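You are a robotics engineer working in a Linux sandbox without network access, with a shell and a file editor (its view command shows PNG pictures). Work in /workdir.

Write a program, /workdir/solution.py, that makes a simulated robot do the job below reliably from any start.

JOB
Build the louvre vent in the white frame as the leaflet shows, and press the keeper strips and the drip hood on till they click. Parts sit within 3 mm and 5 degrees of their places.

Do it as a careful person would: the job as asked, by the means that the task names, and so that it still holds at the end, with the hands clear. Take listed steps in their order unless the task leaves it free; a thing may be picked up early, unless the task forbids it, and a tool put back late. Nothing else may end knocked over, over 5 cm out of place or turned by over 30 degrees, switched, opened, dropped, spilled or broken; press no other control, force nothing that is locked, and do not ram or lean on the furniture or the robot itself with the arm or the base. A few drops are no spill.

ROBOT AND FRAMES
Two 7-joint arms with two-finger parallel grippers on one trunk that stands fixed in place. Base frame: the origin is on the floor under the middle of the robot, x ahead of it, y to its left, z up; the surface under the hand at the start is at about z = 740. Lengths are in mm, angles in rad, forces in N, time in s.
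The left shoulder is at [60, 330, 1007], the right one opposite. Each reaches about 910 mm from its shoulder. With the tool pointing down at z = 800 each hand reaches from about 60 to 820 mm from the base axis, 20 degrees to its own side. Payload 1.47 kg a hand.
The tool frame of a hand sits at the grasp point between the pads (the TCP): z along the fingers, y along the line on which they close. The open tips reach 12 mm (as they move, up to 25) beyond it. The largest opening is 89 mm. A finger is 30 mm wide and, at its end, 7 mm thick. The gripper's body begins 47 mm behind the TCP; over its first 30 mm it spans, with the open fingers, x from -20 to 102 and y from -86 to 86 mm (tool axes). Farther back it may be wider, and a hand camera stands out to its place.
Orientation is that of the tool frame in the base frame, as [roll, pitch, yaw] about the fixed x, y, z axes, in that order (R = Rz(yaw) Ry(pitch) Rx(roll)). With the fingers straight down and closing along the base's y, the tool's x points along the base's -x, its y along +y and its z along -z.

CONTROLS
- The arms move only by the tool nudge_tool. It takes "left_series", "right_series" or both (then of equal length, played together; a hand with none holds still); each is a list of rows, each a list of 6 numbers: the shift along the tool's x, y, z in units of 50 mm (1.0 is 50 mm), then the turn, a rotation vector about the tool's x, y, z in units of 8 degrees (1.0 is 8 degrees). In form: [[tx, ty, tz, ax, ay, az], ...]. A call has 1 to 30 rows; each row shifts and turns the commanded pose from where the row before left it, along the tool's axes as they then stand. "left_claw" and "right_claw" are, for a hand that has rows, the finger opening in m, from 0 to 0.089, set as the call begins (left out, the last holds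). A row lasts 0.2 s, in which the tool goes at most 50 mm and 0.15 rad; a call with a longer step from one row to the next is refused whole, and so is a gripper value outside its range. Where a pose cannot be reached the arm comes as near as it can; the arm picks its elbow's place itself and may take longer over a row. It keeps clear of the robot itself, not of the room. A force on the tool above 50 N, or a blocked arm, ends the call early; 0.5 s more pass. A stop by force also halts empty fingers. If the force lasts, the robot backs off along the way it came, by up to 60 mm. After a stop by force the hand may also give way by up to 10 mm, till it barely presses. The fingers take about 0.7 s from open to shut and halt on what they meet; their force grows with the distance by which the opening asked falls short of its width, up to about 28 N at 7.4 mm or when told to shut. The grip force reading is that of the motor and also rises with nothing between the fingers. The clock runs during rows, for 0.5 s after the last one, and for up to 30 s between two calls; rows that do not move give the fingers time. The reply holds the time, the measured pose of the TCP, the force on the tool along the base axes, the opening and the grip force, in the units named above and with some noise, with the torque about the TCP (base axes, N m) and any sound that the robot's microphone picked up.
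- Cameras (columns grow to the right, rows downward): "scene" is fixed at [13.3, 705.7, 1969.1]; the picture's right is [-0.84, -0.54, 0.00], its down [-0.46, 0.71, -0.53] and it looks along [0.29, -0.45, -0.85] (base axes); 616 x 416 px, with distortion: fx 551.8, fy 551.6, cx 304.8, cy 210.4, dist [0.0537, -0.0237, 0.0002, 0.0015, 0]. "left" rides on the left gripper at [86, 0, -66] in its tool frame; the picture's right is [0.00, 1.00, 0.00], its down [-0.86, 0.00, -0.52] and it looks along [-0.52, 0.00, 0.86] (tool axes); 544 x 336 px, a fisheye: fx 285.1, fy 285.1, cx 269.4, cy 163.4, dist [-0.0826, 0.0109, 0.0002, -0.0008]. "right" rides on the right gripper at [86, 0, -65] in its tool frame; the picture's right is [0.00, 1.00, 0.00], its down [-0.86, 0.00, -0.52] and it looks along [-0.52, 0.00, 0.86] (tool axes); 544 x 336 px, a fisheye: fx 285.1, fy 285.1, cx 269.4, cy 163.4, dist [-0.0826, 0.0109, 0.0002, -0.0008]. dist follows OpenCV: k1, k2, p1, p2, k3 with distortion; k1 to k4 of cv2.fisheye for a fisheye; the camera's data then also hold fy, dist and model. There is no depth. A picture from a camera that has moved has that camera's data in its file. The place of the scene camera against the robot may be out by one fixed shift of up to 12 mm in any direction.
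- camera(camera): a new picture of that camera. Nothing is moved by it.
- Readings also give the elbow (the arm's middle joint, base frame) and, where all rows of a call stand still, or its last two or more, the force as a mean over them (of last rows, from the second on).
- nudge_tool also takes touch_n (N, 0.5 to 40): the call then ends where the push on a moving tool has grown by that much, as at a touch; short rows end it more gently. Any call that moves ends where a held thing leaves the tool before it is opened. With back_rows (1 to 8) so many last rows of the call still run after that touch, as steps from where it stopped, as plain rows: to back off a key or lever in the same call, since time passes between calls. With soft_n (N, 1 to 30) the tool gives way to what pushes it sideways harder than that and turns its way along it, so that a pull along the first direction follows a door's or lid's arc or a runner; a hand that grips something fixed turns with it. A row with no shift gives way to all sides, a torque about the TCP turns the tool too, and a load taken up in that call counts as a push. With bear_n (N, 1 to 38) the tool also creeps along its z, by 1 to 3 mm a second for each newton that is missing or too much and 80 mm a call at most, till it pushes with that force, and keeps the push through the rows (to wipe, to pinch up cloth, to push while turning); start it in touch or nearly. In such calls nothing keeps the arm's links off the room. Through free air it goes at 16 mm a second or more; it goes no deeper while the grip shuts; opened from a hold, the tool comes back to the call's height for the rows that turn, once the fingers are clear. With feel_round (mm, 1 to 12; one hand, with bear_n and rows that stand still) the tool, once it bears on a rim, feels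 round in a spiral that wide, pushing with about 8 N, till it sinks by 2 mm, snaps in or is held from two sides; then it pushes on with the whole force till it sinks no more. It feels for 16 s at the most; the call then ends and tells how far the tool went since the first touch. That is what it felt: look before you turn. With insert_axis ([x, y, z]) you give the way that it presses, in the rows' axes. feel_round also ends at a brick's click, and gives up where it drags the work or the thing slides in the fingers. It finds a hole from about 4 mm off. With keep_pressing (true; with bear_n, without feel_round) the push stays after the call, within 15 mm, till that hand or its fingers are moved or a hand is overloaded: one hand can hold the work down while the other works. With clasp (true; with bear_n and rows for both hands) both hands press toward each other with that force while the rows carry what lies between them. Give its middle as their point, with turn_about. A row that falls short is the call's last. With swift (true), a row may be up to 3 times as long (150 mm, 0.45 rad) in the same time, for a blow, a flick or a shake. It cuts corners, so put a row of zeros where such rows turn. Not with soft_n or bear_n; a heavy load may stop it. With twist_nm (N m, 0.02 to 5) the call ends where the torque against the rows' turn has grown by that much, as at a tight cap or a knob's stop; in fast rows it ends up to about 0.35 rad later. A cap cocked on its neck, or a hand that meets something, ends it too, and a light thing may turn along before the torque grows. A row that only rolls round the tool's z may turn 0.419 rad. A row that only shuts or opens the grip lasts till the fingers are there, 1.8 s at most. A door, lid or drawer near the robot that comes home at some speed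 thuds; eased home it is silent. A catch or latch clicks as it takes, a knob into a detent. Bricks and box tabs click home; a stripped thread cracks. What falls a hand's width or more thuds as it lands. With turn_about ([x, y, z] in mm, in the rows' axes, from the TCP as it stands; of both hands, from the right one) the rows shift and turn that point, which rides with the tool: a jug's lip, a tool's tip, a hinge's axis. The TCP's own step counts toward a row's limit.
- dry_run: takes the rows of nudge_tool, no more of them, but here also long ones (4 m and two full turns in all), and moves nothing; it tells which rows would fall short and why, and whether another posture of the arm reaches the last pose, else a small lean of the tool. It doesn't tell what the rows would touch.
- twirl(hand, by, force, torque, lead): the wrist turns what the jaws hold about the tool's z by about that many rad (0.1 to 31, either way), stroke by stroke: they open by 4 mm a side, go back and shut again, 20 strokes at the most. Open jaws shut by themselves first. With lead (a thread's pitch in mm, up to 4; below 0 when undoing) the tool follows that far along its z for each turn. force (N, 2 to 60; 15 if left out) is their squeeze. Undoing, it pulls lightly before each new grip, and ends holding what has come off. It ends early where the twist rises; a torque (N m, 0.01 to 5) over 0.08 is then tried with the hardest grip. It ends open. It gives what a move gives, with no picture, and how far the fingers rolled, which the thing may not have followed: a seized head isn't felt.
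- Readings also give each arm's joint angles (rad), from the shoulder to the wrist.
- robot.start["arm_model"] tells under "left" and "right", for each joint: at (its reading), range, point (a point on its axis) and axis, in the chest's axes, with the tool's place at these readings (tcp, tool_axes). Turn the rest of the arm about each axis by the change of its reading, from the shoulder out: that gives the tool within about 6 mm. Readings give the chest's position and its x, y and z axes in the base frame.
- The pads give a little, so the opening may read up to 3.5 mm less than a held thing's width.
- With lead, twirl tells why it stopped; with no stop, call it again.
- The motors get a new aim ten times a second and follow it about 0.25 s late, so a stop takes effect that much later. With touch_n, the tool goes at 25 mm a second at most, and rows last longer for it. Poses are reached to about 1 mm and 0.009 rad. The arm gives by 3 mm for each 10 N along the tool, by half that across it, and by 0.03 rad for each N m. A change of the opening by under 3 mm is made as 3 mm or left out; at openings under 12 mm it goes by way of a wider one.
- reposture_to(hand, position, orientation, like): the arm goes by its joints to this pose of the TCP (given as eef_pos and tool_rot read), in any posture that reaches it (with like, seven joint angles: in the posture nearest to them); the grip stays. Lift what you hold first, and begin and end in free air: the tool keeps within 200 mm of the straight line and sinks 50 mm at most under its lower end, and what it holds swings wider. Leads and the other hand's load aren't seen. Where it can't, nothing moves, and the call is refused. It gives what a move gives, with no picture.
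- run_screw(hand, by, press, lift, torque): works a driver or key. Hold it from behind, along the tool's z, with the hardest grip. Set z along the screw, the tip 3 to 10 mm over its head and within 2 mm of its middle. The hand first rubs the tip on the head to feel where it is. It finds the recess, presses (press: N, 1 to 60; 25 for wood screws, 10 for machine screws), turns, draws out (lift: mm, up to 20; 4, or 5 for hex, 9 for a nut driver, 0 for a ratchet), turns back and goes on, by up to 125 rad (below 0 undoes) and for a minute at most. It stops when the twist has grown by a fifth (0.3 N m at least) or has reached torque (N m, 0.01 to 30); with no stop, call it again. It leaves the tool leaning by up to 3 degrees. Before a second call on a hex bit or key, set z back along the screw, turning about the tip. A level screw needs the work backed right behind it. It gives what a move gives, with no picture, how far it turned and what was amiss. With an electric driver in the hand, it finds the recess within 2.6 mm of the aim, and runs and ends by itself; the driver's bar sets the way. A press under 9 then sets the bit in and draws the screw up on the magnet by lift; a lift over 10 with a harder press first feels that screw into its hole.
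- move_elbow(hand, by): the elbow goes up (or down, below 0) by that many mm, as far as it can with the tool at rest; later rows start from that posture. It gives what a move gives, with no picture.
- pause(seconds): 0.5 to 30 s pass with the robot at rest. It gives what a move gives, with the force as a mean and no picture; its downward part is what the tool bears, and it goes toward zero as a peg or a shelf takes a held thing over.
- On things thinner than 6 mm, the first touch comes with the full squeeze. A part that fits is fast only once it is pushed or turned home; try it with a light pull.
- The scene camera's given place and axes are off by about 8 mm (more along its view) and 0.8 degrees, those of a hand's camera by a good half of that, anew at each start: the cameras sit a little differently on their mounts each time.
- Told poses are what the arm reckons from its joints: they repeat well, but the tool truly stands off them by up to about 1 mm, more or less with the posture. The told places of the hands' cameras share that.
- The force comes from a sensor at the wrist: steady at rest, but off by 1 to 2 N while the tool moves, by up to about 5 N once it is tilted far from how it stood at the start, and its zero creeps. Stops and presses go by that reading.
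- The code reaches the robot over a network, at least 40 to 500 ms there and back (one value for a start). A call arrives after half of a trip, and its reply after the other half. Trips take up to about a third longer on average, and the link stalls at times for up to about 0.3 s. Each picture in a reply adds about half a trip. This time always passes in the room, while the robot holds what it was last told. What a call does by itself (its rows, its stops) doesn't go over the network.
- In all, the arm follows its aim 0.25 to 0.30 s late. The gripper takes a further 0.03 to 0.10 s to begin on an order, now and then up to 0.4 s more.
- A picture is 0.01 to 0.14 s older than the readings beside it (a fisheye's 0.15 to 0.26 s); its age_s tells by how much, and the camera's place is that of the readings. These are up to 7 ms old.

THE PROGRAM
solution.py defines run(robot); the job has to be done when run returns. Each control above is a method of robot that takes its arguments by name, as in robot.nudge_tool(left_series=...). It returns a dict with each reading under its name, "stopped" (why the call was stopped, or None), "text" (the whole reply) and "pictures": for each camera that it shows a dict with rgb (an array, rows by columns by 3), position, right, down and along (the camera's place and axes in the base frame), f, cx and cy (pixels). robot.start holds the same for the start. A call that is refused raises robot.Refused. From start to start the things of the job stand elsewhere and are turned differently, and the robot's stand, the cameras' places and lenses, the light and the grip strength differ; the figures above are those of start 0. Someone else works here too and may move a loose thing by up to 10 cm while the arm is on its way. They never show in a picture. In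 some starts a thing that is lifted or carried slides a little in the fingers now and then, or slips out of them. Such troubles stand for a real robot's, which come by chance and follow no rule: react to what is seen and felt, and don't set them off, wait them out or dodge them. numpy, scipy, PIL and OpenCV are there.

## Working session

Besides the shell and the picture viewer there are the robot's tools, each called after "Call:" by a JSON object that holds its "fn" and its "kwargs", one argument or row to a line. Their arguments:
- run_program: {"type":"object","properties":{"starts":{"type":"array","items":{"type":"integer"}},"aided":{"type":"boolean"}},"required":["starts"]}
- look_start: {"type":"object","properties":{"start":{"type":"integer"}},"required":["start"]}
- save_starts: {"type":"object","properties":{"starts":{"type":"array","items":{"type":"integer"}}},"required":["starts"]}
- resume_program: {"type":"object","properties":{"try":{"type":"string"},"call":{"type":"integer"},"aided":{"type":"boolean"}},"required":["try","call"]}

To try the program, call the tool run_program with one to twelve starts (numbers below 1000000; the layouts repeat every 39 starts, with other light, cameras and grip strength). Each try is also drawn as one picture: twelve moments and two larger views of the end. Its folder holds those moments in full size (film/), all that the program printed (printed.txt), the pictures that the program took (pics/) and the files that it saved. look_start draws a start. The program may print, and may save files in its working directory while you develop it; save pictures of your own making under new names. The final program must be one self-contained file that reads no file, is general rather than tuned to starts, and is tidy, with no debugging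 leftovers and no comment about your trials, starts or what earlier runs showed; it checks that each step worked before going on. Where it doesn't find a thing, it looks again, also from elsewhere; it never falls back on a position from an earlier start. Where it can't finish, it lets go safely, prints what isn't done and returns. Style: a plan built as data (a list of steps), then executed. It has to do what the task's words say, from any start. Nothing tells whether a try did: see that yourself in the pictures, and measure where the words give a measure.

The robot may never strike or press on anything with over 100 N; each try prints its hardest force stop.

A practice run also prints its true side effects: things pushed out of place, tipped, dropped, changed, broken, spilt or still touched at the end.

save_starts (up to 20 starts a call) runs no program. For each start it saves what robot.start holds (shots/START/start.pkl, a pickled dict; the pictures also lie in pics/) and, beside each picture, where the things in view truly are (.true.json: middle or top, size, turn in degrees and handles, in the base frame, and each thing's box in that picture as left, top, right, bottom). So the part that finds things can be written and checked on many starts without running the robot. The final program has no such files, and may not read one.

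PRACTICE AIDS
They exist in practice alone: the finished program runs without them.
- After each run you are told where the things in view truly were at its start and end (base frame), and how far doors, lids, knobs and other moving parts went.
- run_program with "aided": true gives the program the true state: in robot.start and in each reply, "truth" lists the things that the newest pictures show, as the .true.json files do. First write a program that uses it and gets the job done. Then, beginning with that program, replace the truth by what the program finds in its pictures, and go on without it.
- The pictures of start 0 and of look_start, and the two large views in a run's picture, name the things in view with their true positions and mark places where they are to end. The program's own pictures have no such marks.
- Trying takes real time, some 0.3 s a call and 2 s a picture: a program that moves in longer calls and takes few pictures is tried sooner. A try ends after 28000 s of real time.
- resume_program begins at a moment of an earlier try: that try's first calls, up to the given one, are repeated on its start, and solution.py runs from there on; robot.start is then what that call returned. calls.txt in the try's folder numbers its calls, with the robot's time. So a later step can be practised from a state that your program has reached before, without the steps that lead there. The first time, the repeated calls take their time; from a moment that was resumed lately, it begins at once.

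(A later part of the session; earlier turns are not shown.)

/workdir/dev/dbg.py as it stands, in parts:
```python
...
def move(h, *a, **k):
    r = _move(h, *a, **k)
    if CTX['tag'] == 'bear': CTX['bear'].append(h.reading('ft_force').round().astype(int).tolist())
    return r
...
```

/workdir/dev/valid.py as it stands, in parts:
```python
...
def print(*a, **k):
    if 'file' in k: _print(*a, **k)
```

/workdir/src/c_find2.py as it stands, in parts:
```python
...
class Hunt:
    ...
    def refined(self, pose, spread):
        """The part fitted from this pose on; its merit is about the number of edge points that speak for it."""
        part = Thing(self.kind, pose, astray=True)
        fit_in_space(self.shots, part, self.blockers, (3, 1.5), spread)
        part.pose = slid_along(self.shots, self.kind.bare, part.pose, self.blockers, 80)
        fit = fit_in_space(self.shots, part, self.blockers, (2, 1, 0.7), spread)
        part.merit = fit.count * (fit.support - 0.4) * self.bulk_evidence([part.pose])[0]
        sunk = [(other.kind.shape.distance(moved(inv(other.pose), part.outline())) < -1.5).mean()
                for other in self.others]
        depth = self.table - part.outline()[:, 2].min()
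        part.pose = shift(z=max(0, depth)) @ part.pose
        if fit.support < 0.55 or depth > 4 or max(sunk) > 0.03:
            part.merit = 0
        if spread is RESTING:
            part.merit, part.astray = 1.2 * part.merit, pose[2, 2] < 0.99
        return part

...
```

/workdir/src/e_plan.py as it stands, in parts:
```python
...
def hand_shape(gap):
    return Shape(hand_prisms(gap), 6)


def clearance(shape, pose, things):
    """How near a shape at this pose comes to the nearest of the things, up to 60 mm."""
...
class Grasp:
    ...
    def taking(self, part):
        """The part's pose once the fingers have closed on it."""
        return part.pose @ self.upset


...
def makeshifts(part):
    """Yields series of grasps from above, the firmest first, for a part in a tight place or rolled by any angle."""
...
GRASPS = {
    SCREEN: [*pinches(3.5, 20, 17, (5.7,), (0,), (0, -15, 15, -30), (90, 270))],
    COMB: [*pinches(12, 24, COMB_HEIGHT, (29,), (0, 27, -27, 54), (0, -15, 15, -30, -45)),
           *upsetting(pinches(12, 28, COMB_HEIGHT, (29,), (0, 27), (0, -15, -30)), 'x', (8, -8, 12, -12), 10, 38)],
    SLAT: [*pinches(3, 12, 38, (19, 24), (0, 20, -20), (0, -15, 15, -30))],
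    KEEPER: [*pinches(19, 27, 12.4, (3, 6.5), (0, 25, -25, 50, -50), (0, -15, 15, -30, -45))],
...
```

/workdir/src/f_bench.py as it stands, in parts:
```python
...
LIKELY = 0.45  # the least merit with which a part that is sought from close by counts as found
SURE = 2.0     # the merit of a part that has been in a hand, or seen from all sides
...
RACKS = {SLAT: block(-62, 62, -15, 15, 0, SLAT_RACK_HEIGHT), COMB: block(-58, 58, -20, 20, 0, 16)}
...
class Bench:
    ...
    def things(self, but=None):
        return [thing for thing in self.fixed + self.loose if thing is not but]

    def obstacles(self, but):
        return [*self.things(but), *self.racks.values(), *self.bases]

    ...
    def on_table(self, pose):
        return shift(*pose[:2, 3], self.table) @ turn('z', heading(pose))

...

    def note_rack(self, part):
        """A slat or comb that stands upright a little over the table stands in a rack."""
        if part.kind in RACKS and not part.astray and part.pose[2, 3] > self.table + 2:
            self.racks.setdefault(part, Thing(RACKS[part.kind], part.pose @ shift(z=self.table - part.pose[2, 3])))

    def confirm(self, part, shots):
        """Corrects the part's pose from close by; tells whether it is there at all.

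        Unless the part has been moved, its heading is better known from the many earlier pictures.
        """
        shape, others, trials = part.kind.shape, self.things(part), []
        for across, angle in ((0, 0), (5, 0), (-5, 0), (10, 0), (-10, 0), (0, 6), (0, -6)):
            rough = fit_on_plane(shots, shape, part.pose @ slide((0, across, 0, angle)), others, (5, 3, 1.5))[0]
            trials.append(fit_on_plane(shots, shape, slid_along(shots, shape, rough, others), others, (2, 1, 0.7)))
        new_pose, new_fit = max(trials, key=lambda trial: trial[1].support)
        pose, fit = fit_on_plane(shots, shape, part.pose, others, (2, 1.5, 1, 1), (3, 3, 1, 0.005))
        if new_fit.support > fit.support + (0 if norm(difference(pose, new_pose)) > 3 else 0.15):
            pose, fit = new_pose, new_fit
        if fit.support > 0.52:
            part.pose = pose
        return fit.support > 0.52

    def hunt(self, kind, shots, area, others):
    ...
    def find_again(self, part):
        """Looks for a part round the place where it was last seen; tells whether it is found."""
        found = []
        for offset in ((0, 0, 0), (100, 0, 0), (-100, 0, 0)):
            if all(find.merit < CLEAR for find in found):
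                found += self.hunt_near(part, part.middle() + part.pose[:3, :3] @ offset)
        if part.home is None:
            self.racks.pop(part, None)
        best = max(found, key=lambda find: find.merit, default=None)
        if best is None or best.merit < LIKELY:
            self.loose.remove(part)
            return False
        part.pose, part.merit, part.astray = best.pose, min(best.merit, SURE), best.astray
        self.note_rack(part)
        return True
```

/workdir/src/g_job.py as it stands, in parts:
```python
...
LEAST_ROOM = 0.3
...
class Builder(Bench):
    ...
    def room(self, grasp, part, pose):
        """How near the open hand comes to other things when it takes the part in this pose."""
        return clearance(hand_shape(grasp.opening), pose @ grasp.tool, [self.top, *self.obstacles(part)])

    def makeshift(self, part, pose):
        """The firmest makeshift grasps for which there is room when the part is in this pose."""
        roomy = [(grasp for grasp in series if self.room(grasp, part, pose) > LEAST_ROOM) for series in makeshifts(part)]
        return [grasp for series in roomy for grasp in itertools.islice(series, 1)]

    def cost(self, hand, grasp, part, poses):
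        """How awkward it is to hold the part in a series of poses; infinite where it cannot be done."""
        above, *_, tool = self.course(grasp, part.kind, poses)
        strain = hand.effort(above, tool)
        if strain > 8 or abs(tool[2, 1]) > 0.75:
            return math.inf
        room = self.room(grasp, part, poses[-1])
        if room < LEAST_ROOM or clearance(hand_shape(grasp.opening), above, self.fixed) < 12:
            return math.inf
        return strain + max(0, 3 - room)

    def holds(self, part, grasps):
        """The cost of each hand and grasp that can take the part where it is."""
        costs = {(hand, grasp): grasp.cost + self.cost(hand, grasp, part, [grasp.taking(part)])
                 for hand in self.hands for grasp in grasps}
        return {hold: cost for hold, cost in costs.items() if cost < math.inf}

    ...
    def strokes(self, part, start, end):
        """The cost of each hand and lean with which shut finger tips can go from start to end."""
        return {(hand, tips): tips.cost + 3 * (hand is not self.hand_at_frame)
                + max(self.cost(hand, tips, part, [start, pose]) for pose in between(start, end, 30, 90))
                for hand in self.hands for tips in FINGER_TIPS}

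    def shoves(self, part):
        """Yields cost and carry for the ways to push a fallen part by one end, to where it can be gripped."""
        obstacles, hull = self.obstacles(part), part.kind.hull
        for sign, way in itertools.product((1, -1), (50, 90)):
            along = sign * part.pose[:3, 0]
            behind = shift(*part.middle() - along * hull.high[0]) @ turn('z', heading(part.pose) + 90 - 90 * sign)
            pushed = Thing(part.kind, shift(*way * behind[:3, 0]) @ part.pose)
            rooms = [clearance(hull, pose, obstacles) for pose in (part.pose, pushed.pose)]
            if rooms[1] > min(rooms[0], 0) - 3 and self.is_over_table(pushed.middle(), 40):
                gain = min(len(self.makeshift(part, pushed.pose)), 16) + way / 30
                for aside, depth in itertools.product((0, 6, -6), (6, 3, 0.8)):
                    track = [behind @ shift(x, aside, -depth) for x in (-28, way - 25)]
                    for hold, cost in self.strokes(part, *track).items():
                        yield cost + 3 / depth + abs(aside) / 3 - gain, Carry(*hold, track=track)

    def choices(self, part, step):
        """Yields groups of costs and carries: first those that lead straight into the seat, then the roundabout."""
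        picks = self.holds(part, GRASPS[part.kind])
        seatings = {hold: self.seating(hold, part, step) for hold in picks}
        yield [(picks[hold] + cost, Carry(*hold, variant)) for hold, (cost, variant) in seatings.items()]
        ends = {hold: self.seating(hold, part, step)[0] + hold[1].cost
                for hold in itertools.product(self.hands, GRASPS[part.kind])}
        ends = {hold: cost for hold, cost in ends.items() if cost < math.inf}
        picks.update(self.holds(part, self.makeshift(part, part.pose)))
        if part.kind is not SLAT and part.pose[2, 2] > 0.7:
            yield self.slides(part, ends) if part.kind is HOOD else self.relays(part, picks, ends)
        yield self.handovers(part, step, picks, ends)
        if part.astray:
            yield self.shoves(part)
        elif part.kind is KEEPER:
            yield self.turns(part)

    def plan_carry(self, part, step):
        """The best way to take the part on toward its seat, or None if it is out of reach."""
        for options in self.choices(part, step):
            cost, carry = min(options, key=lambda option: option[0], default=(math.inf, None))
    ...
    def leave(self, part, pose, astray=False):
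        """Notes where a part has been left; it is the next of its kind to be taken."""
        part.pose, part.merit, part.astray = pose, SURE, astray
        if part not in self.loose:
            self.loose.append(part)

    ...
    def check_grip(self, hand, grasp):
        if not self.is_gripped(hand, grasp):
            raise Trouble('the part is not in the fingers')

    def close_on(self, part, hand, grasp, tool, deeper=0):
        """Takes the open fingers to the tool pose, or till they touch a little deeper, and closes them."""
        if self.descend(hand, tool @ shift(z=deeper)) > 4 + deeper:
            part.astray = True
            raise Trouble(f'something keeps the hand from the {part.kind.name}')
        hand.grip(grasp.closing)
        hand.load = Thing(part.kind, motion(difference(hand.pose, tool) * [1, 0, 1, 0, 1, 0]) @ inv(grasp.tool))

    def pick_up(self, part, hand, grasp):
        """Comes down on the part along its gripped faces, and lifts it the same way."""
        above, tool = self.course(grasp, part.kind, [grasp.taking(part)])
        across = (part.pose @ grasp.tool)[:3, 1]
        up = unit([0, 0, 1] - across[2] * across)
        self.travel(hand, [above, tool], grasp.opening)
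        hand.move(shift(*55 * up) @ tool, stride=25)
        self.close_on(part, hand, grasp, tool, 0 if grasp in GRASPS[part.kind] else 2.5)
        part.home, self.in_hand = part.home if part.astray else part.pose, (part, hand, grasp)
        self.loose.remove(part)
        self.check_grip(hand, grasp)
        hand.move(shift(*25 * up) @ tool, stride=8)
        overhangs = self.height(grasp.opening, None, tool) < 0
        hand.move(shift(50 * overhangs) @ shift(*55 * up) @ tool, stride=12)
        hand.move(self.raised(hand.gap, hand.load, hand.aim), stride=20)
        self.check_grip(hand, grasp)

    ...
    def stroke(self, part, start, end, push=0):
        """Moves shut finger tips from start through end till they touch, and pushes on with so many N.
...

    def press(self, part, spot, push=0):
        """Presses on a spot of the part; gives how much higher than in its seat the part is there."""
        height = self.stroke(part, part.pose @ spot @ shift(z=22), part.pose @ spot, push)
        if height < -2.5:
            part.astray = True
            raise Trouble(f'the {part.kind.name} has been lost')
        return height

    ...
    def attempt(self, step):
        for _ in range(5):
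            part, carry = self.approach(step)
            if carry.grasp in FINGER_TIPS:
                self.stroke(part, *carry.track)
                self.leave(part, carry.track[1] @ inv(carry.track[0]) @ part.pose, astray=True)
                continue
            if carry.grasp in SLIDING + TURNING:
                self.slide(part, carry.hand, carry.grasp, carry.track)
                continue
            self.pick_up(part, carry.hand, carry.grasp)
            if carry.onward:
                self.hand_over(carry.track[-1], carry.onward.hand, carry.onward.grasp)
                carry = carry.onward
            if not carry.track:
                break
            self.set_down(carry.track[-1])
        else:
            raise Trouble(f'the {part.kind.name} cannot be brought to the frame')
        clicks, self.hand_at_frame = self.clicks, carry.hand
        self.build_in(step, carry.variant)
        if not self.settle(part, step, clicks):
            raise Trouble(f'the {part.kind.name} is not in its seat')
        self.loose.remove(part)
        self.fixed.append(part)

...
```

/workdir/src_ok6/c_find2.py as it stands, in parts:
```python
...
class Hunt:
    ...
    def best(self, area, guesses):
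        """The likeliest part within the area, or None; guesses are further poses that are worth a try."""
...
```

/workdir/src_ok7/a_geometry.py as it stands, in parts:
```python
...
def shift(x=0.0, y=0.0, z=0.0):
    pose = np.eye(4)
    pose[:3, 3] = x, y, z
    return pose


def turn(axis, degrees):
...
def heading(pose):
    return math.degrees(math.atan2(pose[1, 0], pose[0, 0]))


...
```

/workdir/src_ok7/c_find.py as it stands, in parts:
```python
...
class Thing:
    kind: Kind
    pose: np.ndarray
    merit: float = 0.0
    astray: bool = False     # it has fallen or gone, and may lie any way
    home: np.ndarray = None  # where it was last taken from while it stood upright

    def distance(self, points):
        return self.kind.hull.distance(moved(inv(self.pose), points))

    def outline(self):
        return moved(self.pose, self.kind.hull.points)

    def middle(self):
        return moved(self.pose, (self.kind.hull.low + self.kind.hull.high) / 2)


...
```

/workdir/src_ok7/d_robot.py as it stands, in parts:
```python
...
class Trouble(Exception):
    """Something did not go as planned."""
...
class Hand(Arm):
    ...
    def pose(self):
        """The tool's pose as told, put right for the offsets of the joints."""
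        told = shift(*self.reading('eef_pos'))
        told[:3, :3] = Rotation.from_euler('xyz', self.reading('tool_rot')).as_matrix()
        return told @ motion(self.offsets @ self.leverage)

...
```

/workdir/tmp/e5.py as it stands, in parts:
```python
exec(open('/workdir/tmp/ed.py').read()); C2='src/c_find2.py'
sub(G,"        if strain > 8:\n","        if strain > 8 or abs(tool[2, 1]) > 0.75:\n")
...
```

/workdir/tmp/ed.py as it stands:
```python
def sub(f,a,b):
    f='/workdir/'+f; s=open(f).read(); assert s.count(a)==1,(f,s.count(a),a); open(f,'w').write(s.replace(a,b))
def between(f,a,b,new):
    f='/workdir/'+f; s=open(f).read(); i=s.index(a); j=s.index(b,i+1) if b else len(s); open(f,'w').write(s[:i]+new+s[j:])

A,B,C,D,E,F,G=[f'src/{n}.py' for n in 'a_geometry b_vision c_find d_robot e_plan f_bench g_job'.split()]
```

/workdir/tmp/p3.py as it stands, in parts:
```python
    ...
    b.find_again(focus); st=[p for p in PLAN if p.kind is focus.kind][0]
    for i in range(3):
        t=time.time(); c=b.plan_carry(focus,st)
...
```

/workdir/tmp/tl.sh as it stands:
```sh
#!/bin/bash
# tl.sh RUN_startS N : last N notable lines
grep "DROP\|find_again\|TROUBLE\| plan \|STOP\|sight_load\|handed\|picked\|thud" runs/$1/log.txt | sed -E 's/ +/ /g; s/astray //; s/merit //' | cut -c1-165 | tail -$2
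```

View /workdir/tmp/a.png

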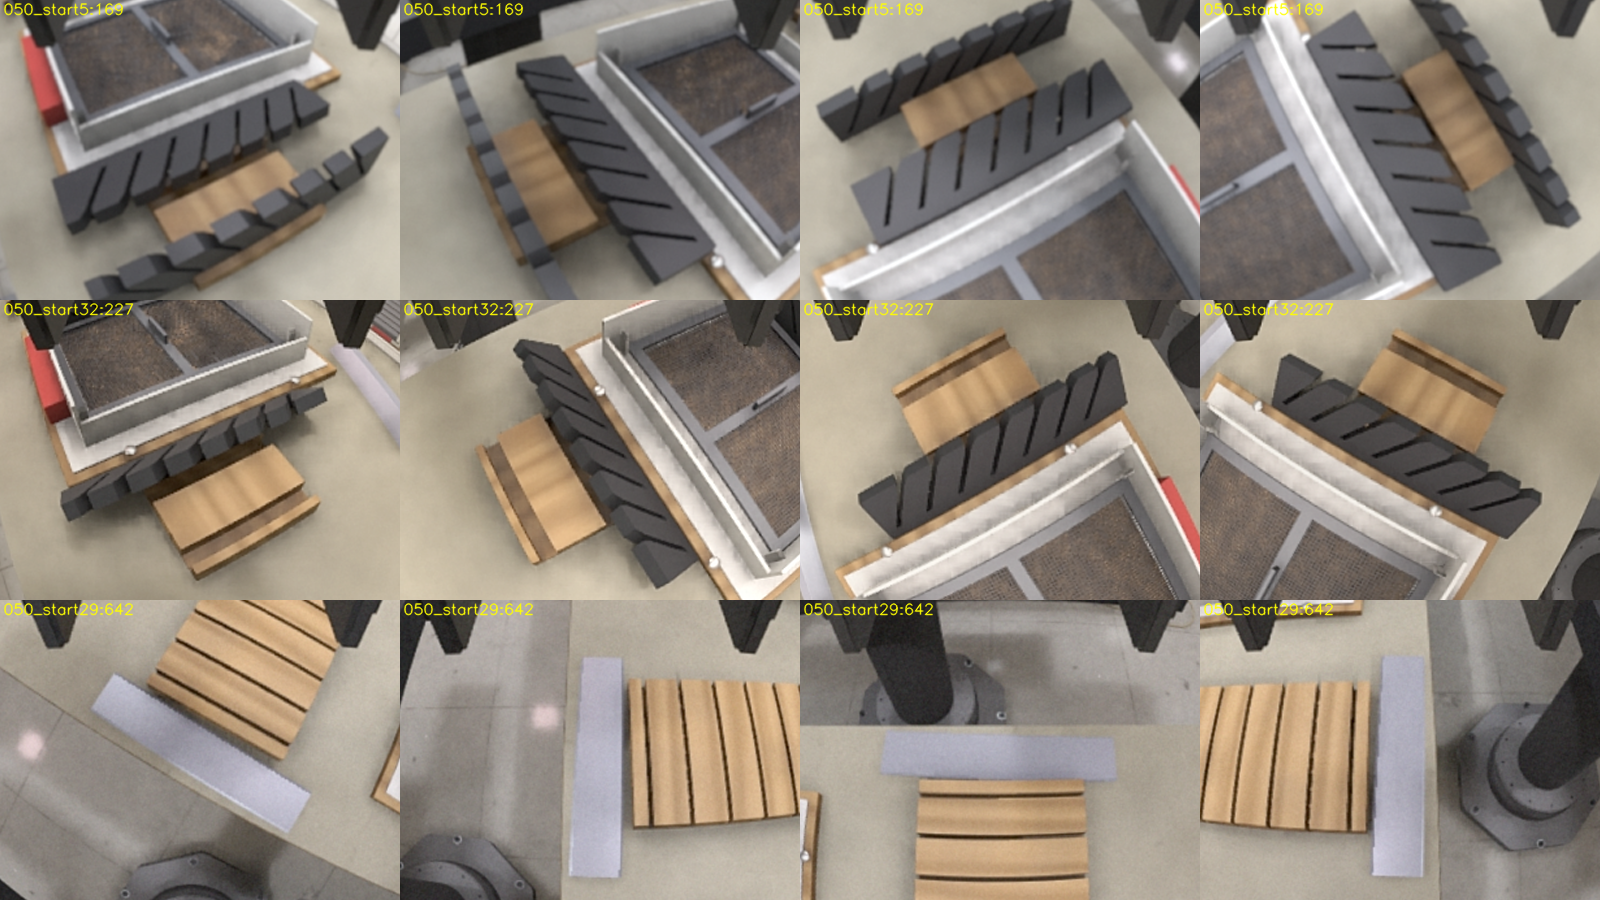

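```bash
cd /workdir && export OMP_NUM_THREADS=1 OPENBLAS_NUM_THREADS=1; cat > tmp/p4.py <<'EOF'
src=open('tmp/p3.py').read(); exec(src[:src.index('    for i in range(3)')])
part=focus; obstacles,hull=b.obstacles(part),part.kind.hull
for sign, way in itertools.product((1, -1), (50, 90)):
    along = sign * part.pose[:3, 0]
    behind = shift(*part.middle() - along * hull.high[0]) @ turn('z', heading(part.pose) + 90 - 90 * sign)
    pushed = Thing(part.kind, shift(*way * behind[:3, 0]) @ part.pose)
    print(sign,way,[clearance(hull, pose, obstacles) for pose in (part.pose, pushed.pose)],pushed.middle(), behind[:3,3])
    print([round(clearance(hull,pushed.pose,[o]),1) for o in obstacles])
    track = [behind @ shift(x, 0, -3) for x in (-28, way - 25)]; print(np.array(list(b.strokes(part,*track).values())))
EOF
python3 tmp/p4.py 050_start32:227; tmp/tl.sh 050_start32 50 | head -24 | cut -c1-150
```

```text
1 50 [np.float64(-0.5539117688248041), np.float64(-4.1770765550936435)] [680.7   -8.42 760.59] [524.2   -8.26 760.47]
[np.float64(-0.5), 60.0, np.float64(33.9), 60.0, 60.0, 60.0, np.float64(17.3), 60.0, 60.0, 60.0, 60.0, 60.0, 60.0, 60.0, np.float64(28.8), np.float64(-4.2), 60.0, 60.0, 60.0, 60.0, 60.0, 60.0, 60.0, 60.0, 60.0]
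[3.03 3.03 3.95 3.99 3.99 3.94 6.21 5.2  5.2  6.15  inf 6.48 3.04 3.04 3.96 3.99 3.99 3.95 7.   5.19 5.19 6.97  inf 6.39]
1 90 [np.float64(-0.5539117688248041), np.float64(-4.209303829724812)] [720.7   -8.46 760.59] [524.2   -8.26 760.47]
[np.float64(-0.5), np.float64(51.7), np.float64(33.9), 60.0, 60.0, 60.0, np.float64(-1.1), 60.0, 60.0, 60.0, 60.0, 60.0, 60.0, 60.0, np.float64(28.8), np.float64(-4.2), 60.0, 60.0, 60.0, 60.0, 60.0, 60.0, 60.0, 60.0, 60.0]
[4.56 4.56 5.62 5.49 5.49 5.58  inf 6.59 6.59  inf  inf 8.01 4.57 4.57 5.75 5.5  5.5  5.73  inf 6.58 6.58  inf  inf 7.92]
-1 50 [np.float64(-0.5539117688248041), np.float64(-4.096508368516291)] [580.7   -8.32 760.59] [737.2   -8.48 760.71]
[np.float64(-0.6), 60.0, np.float64(33.8), 60.0, 60.0, 60.0, 60.0, 60.0, 60.0, 60.0, 60.0, 60.0, 60.0, 60.0, np.float64(28.8), np.float64(-4.1), 60.0, 60.0, 60.0, 60.0, 60.0, 60.0, 60.0, 60.0, 60.0]
[ inf  inf  inf  inf  inf  inf 5.23  inf  inf 5.23 6.19  inf  inf  inf  inf  inf  inf  inf 5.44  inf  inf 5.44 6.23  inf]
-1 90 [np.float64(-0.5539117688248041), np.float64(-4.0290294781578755)] [540.7   -8.27 760.59] [737.2   -8.48 760.71]
[np.float64(-0.6), 60.0, np.float64(33.8), 60.0, 60.0, 60.0, 60.0, 60.0, 60.0, 60.0, 60.0, 60.0, 60.0, 60.0, np.float64(28.9), np.float64(-4.0), 60.0, 60.0, 60.0, 60.0, 60.0, 60.0, 60.0, 60.0, 60.0]
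[ inf  inf  inf  inf  inf  inf 6.29  inf  inf 6.29 7.4   inf  inf  inf  inf  inf  inf  inf 6.48  inf  inf 6.48 7.42  inf]
 84 plan (593.2 -278.7 739.8|56.6) right grasp(-0 -4 34|lean -0 -30|yaw 90) w4 lean 0 0.1s
 96 picked gap 4.0 grip 26.0
 98 DROP screen (593.0 -279.0 831.5|56.6) f 0.00 roll -12
 98 TROUBLE in attempt dropped
116 find_again True screen [ 593.3 -279.2 748.4] tilt 0 pitch 0 False 2.00 true [593.0, -279.0, 748.0] tilt 0
116 plan (593.3 -279.2 739.9|55.9) right grasp(-0 -4 34|lean -0 -30|yaw 90) w4 lean 0 0.1s
127 picked gap 4.0 grip 25.7
144 plan (631.3 -78.3 743.8|0.1) left grasp(-3 0 57|lean -15 0|yaw -0) w12 lean 0 0.8s
157 picked gap 12.0 grip 28.1
178 plan (631.3 -26.4 743.8|0.1) left grasp(0 0 54|lean 0 -0|yaw -0) w12 lean 0 0.9s
191 picked gap 12.0 grip 28.2
193 DROP comb (630.7 -26.2 829.0|-0.1) f 0.00 roll -40
193 TROUBLE in attempt dropped
212 find_again True comb [630.8 -8.5 760.5] tilt 46 pitch 0 True 2.00 true [631.0, -8.0, 760.0] tilt 46
212 plan (630.8 8.3 744.2|-0.0) None
212 TROUBLE in approach no comb is to be found within reach
227 find_again True comb [630.7 -8.4 760.6] tilt 46 pitch 0 True 2.00 true [631.0, -8.0, 760.0] tilt 46
227 plan (630.7 8.5 744.3|-0.1) None
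227 TROUBLE in approach no comb is to be found within reach
242 find_again True comb [630.8 -8.3 760.5] tilt 46 pitch 0 True 2.00 true [631.0, -8.0, 760.0] tilt 46
242 plan (630.8 8.6 744.2|-0.1) None
242 TROUBLE in approach no comb is to be found within reach
257 find_again True comb [630.9 -8.4 760.6] tilt 46 pitch 0 True 2.00 true [631.0, -8.0, 760.0] tilt 46
257 plan (630.9 8.5 744.3|-0.1) None
```

```bash
cd /workdir && cat > tmp/e6.py <<'EOF'
exec(open('/workdir/tmp/ed.py').read()); C2='src/c_find2.py'
sub(G,"        obstacles, hull = self.obstacles(part), part.kind.hull\n","        hull = part.kind.hull\n")
sub(G,"rooms = [clearance(hull, pose, obstacles) for pose in (part.pose, pushed.pose)]","rooms = [clearance(hull, pose, self.things(part)) for pose in (part.pose, pushed.pose)]")
between(G,'    def makeshift(self','    def cost(self','''    def makeshift(self, part, pose):
        """The firmest makeshift grasps that have room, and catch nothing else, when the part is in this pose."""
        def fits(grasp):
            return self.room(grasp, part, pose) > LEAST_ROOM \\
                and clearance(hand_shape(round(grasp.width) + 1), pose @ grasp.tool, self.things(part)) > 0

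        return [grasp for series in makeshifts(part) for grasp in itertools.islice(filter(fits, series), 1)]

''')
sub(G,'''        costs = {(hand, grasp): grasp.cost + self.cost(hand, grasp, part, [grasp.taking(part)])
                 for hand in self.hands for grasp in grasps}
''','''        untried = [grasp for grasp in grasps if all(norm(miss - (part.pose @ grasp.tool)[:3, 3]) > 35 for miss in part.misses)]
        costs = {(hand, grasp): grasp.cost + self.cost(hand, grasp, part, [grasp.taking(part)])
                 for hand in self.hands for grasp in untried}
''')
sub(C,"    home: np.ndarray = None  # where it was last taken from while it stood upright\n","    home: np.ndarray = None  # where it was last taken from while it stood upright\n    misses: tuple = ()       # places at which a hand has reached for it in vain since it fell\n")
between(G,"        self.close_on(part, hand, grasp, tool, 0 if grasp in GRASPS","        hand.move(shift(*25 * up)",'''        if part.astray:
            part.misses += (tool[:3, 3],)
        self.close_on(part, hand, grasp, tool, 0 if grasp in GRASPS[part.kind] else 2.5)
        part.home, self.in_hand = part.home if part.astray else part.pose, (part, hand, grasp)
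        self.loose.remove(part)
        self.check_grip(hand, grasp)
        part.misses = ()
''')
sub(G,'''                self.stroke(part, *carry.track)
                self.leave(part, carry.track[1] @ inv(carry.track[0]) @ part.pose, astray=True)
''','''                self.shove(part, *carry.track)
''')
sub(G,'''    def press(self''','''    def shove(self, part, start, end):
        self.stroke(part, start, end)
        part.pose, part.misses = end @ inv(start) @ part.pose, ()

    def press(self''')
sub(G,"            part.merit = 0\n        raise Trouble(f'no","            part.merit, part.misses = 0, ()\n        raise Trouble(f'no")
between(F,'    def note_rack(self','    def confirm(self','''    def note_rack(self, part):
        """A slat or comb that has not been touched yet and stands a little over the table stands in a rack."""
        if part.home is None:
            self.racks.pop(part, None)
            if part.kind in RACKS and part in self.loose and not part.astray and part.pose[2, 3] > self.table + 2:
                self.racks[part] = Thing(RACKS[part.kind], self.on_table(part.pose))

''')
sub(F,'''        if fit.support > 0.52:
            part.pose = pose
''','''        if fit.support > 0.52:
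            part.pose = pose
            self.note_rack(part)
''')
between(F,"        if part.home is None:\n            self.racks.pop(part, None)\n        best",None,'''        best = max(found, key=lambda find: find.merit, default=None)
        if best is not None and best.merit > LIKELY:
            part.pose, part.merit, part.astray = best.pose, min(best.merit, SURE), best.astray
        else:
            self.loose.remove(part)
        self.note_rack(part)
        return part in self.loose
''')
EOF
python3 tmp/e6.py && ./mk.sh; export OMP_NUM_THREADS=1 OPENBLAS_NUM_THREADS=1; (python3 tmp/p3.py 050_start32:227 050_start24:338 & python3 tmp/p3.py 050_start7:300 050_start24:554; wait) 2>&1 | tail
```

```text
1872 solution.py
050_start7:300 [642. 344. 758.] tilt 83 3.8s left(-55 12 19|0,-90 w38 o46) > (0 0 43|0,0 w3 o12)
050_start32:227 [631.  -8. 761.] tilt 46 17.5s SHOVE right [765.2   -8.51 754.71] -> [712.2   -8.45 754.71]
050_start32:227 [581.  -8. 761.] tilt 46 0.4s left(-33 0 58|-30,0 w12 o24)
    else SHOVE left [638.88 221.84 757.82] -> [641.42 314.81 757.82] 7.4s
050_start24:554 [466. 276. 767.] tilt 58 5.4s left(55 1 20|0,-58 w34 o42) > (-23 0 46|-15,0 w3 o12)
    else SHOVE right [715.2   -8.45 757.71] -> [662.2   -8.4  757.71] 11.1s
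050_start24:338 [350. 303. 759.] tilt 90 10.1s SHOVE right [350.07 180.98 758.  ] -> [350.18 273.98 758.  ]
    else SHOVE left [465.77 154.21 760.77] -> [466.16 247.21 760.77] 10.2s
050_start24:338 [350. 393. 759.] tilt 90 4.2s left(-55 12 19|0,-90 w38 o46) > (0 0 43|0,0 w3 o12)
    else SHOVE left [350.18 270.98 758.  ] -> [350.29 363.98 758.  ] 8.4s
```

```bash
cd /workdir; cat mk.sh; wc -l src/*.py; ls runs | tail -15; ls tmp
```

```text
#!/bin/bash
cd /workdir; cat src/*.py > solution.py; for f in "$@"; do cat dev/$f.py >> solution.py; done; python3 -m py_compile solution.py && wc -l solution.py
  218 src/a_geometry.py
  219 src/b_vision.py
  159 src/c_find.py
  157 src/c_find2.py
  217 src/d_robot.py
  126 src/e_plan.py
  246 src/f_bench.py
  530 src/g_job.py
 1872 total
049_start30
049_start4
049_start6
049_start7
049_start9
050_start1
050_start18
050_start2
050_start24
050_start29
050_start32
050_start4
050_start5
050_start7
050_start8
a.png
a.py
b.png
c.png
c1.py
c2.py
c3.py
c4.py
c5.py
c6.py
c7.py
cal.pkl
cal_037_start41.pkl
cal_037_start44.pkl
cal_037_start56.pkl
cal_037_start71.pkl
cal_040_start110.pkl
cal_040_start43.pkl
cal_040_start45.pkl
cal_040_start47.pkl
cal_040_start51.pkl
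cal_040_start54.pkl
cal_040_start58.pkl
cal_040_start66.pkl
cal_040_start73.pkl
cal_040_start77.pkl
cal_040_start80.pkl
cal_041_start110.pkl
cal_041_start43.pkl
cal_041_start51.pkl
cal_041_start54.pkl
cal_041_start80.pkl
cl.py
common.py
dr.py
e.py
e1.py
e2.py
e3.py
e4.py
e5.py
e6.py
ed.py
f1.pkl
f1.py
f2.pkl
f2.py
f3.pkl
f3.py
f4.pkl
f4.py
f5.py
f6.py
f7.py
fall_21.0.pkl
fall_21.1.pkl
fall_21.2.pkl
fall_21.3.pkl
fall_21.4.pkl
fall_21.5.pkl
fall_21.6.pkl
fall_21.7.pkl
fall_21.8.pkl
fall_22.0.pkl
fall_22.1.pkl
fall_22.2.pkl
fall_22.3.pkl
fall_22.4.pkl
fall_22.5.pkl
fall_22.6.pkl
fall_22.7.pkl
fall_22.8.pkl
fall_26.0.pkl
fall_26.1.pkl
fall_26.2.pkl
fall_26.3.pkl
fall_26.4.pkl
fall_26.5.pkl
fall_26.6.pkl
fall_26.7.pkl
fall_3.0.pkl
fall_3.1.pkl
fall_3.2.pkl
fall_3.3.pkl
fall_3.4.pkl
fall_3.5.pkl
fall_3.6.pkl
fall_3.7.pkl
fall_3.8.pkl
fall_4.0.pkl
fall_4.1.pkl
fall_4.2.pkl
fall_4.3.pkl
fall_4.4.pkl
fall_4.5.pkl
fall_9.0.pkl
fall_9.1.pkl
fall_9.2.pkl
fall_9.3.pkl
fall_9.4.pkl
fall_9.5.pkl
fall_9.6.pkl
fing.pkl
h1.py
h2.py
hm.py
i1.py
i2.py
i3.py
i4.py
k.py
k1.py
k2.py
k3.py
lay.pkl
lst.py
mklay.py
nf.py
o1
o1.txt
o2
o2.txt
p1.out
p1.py
p1a.out
p1b.out
p2.py
p3.py
p4.py
q.py
q1.py
q2.py
q3.py
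q4.py
recal.py
sl.py
stat.py
t1.py
t2.py
t3.py
t4.py
t5.py
t6.py
t7.py
tc.py
tl.sh
v.py
v1.py
v2.py
v3.py
v4.py
v5.py
v6.py
w1.py
x.py
```

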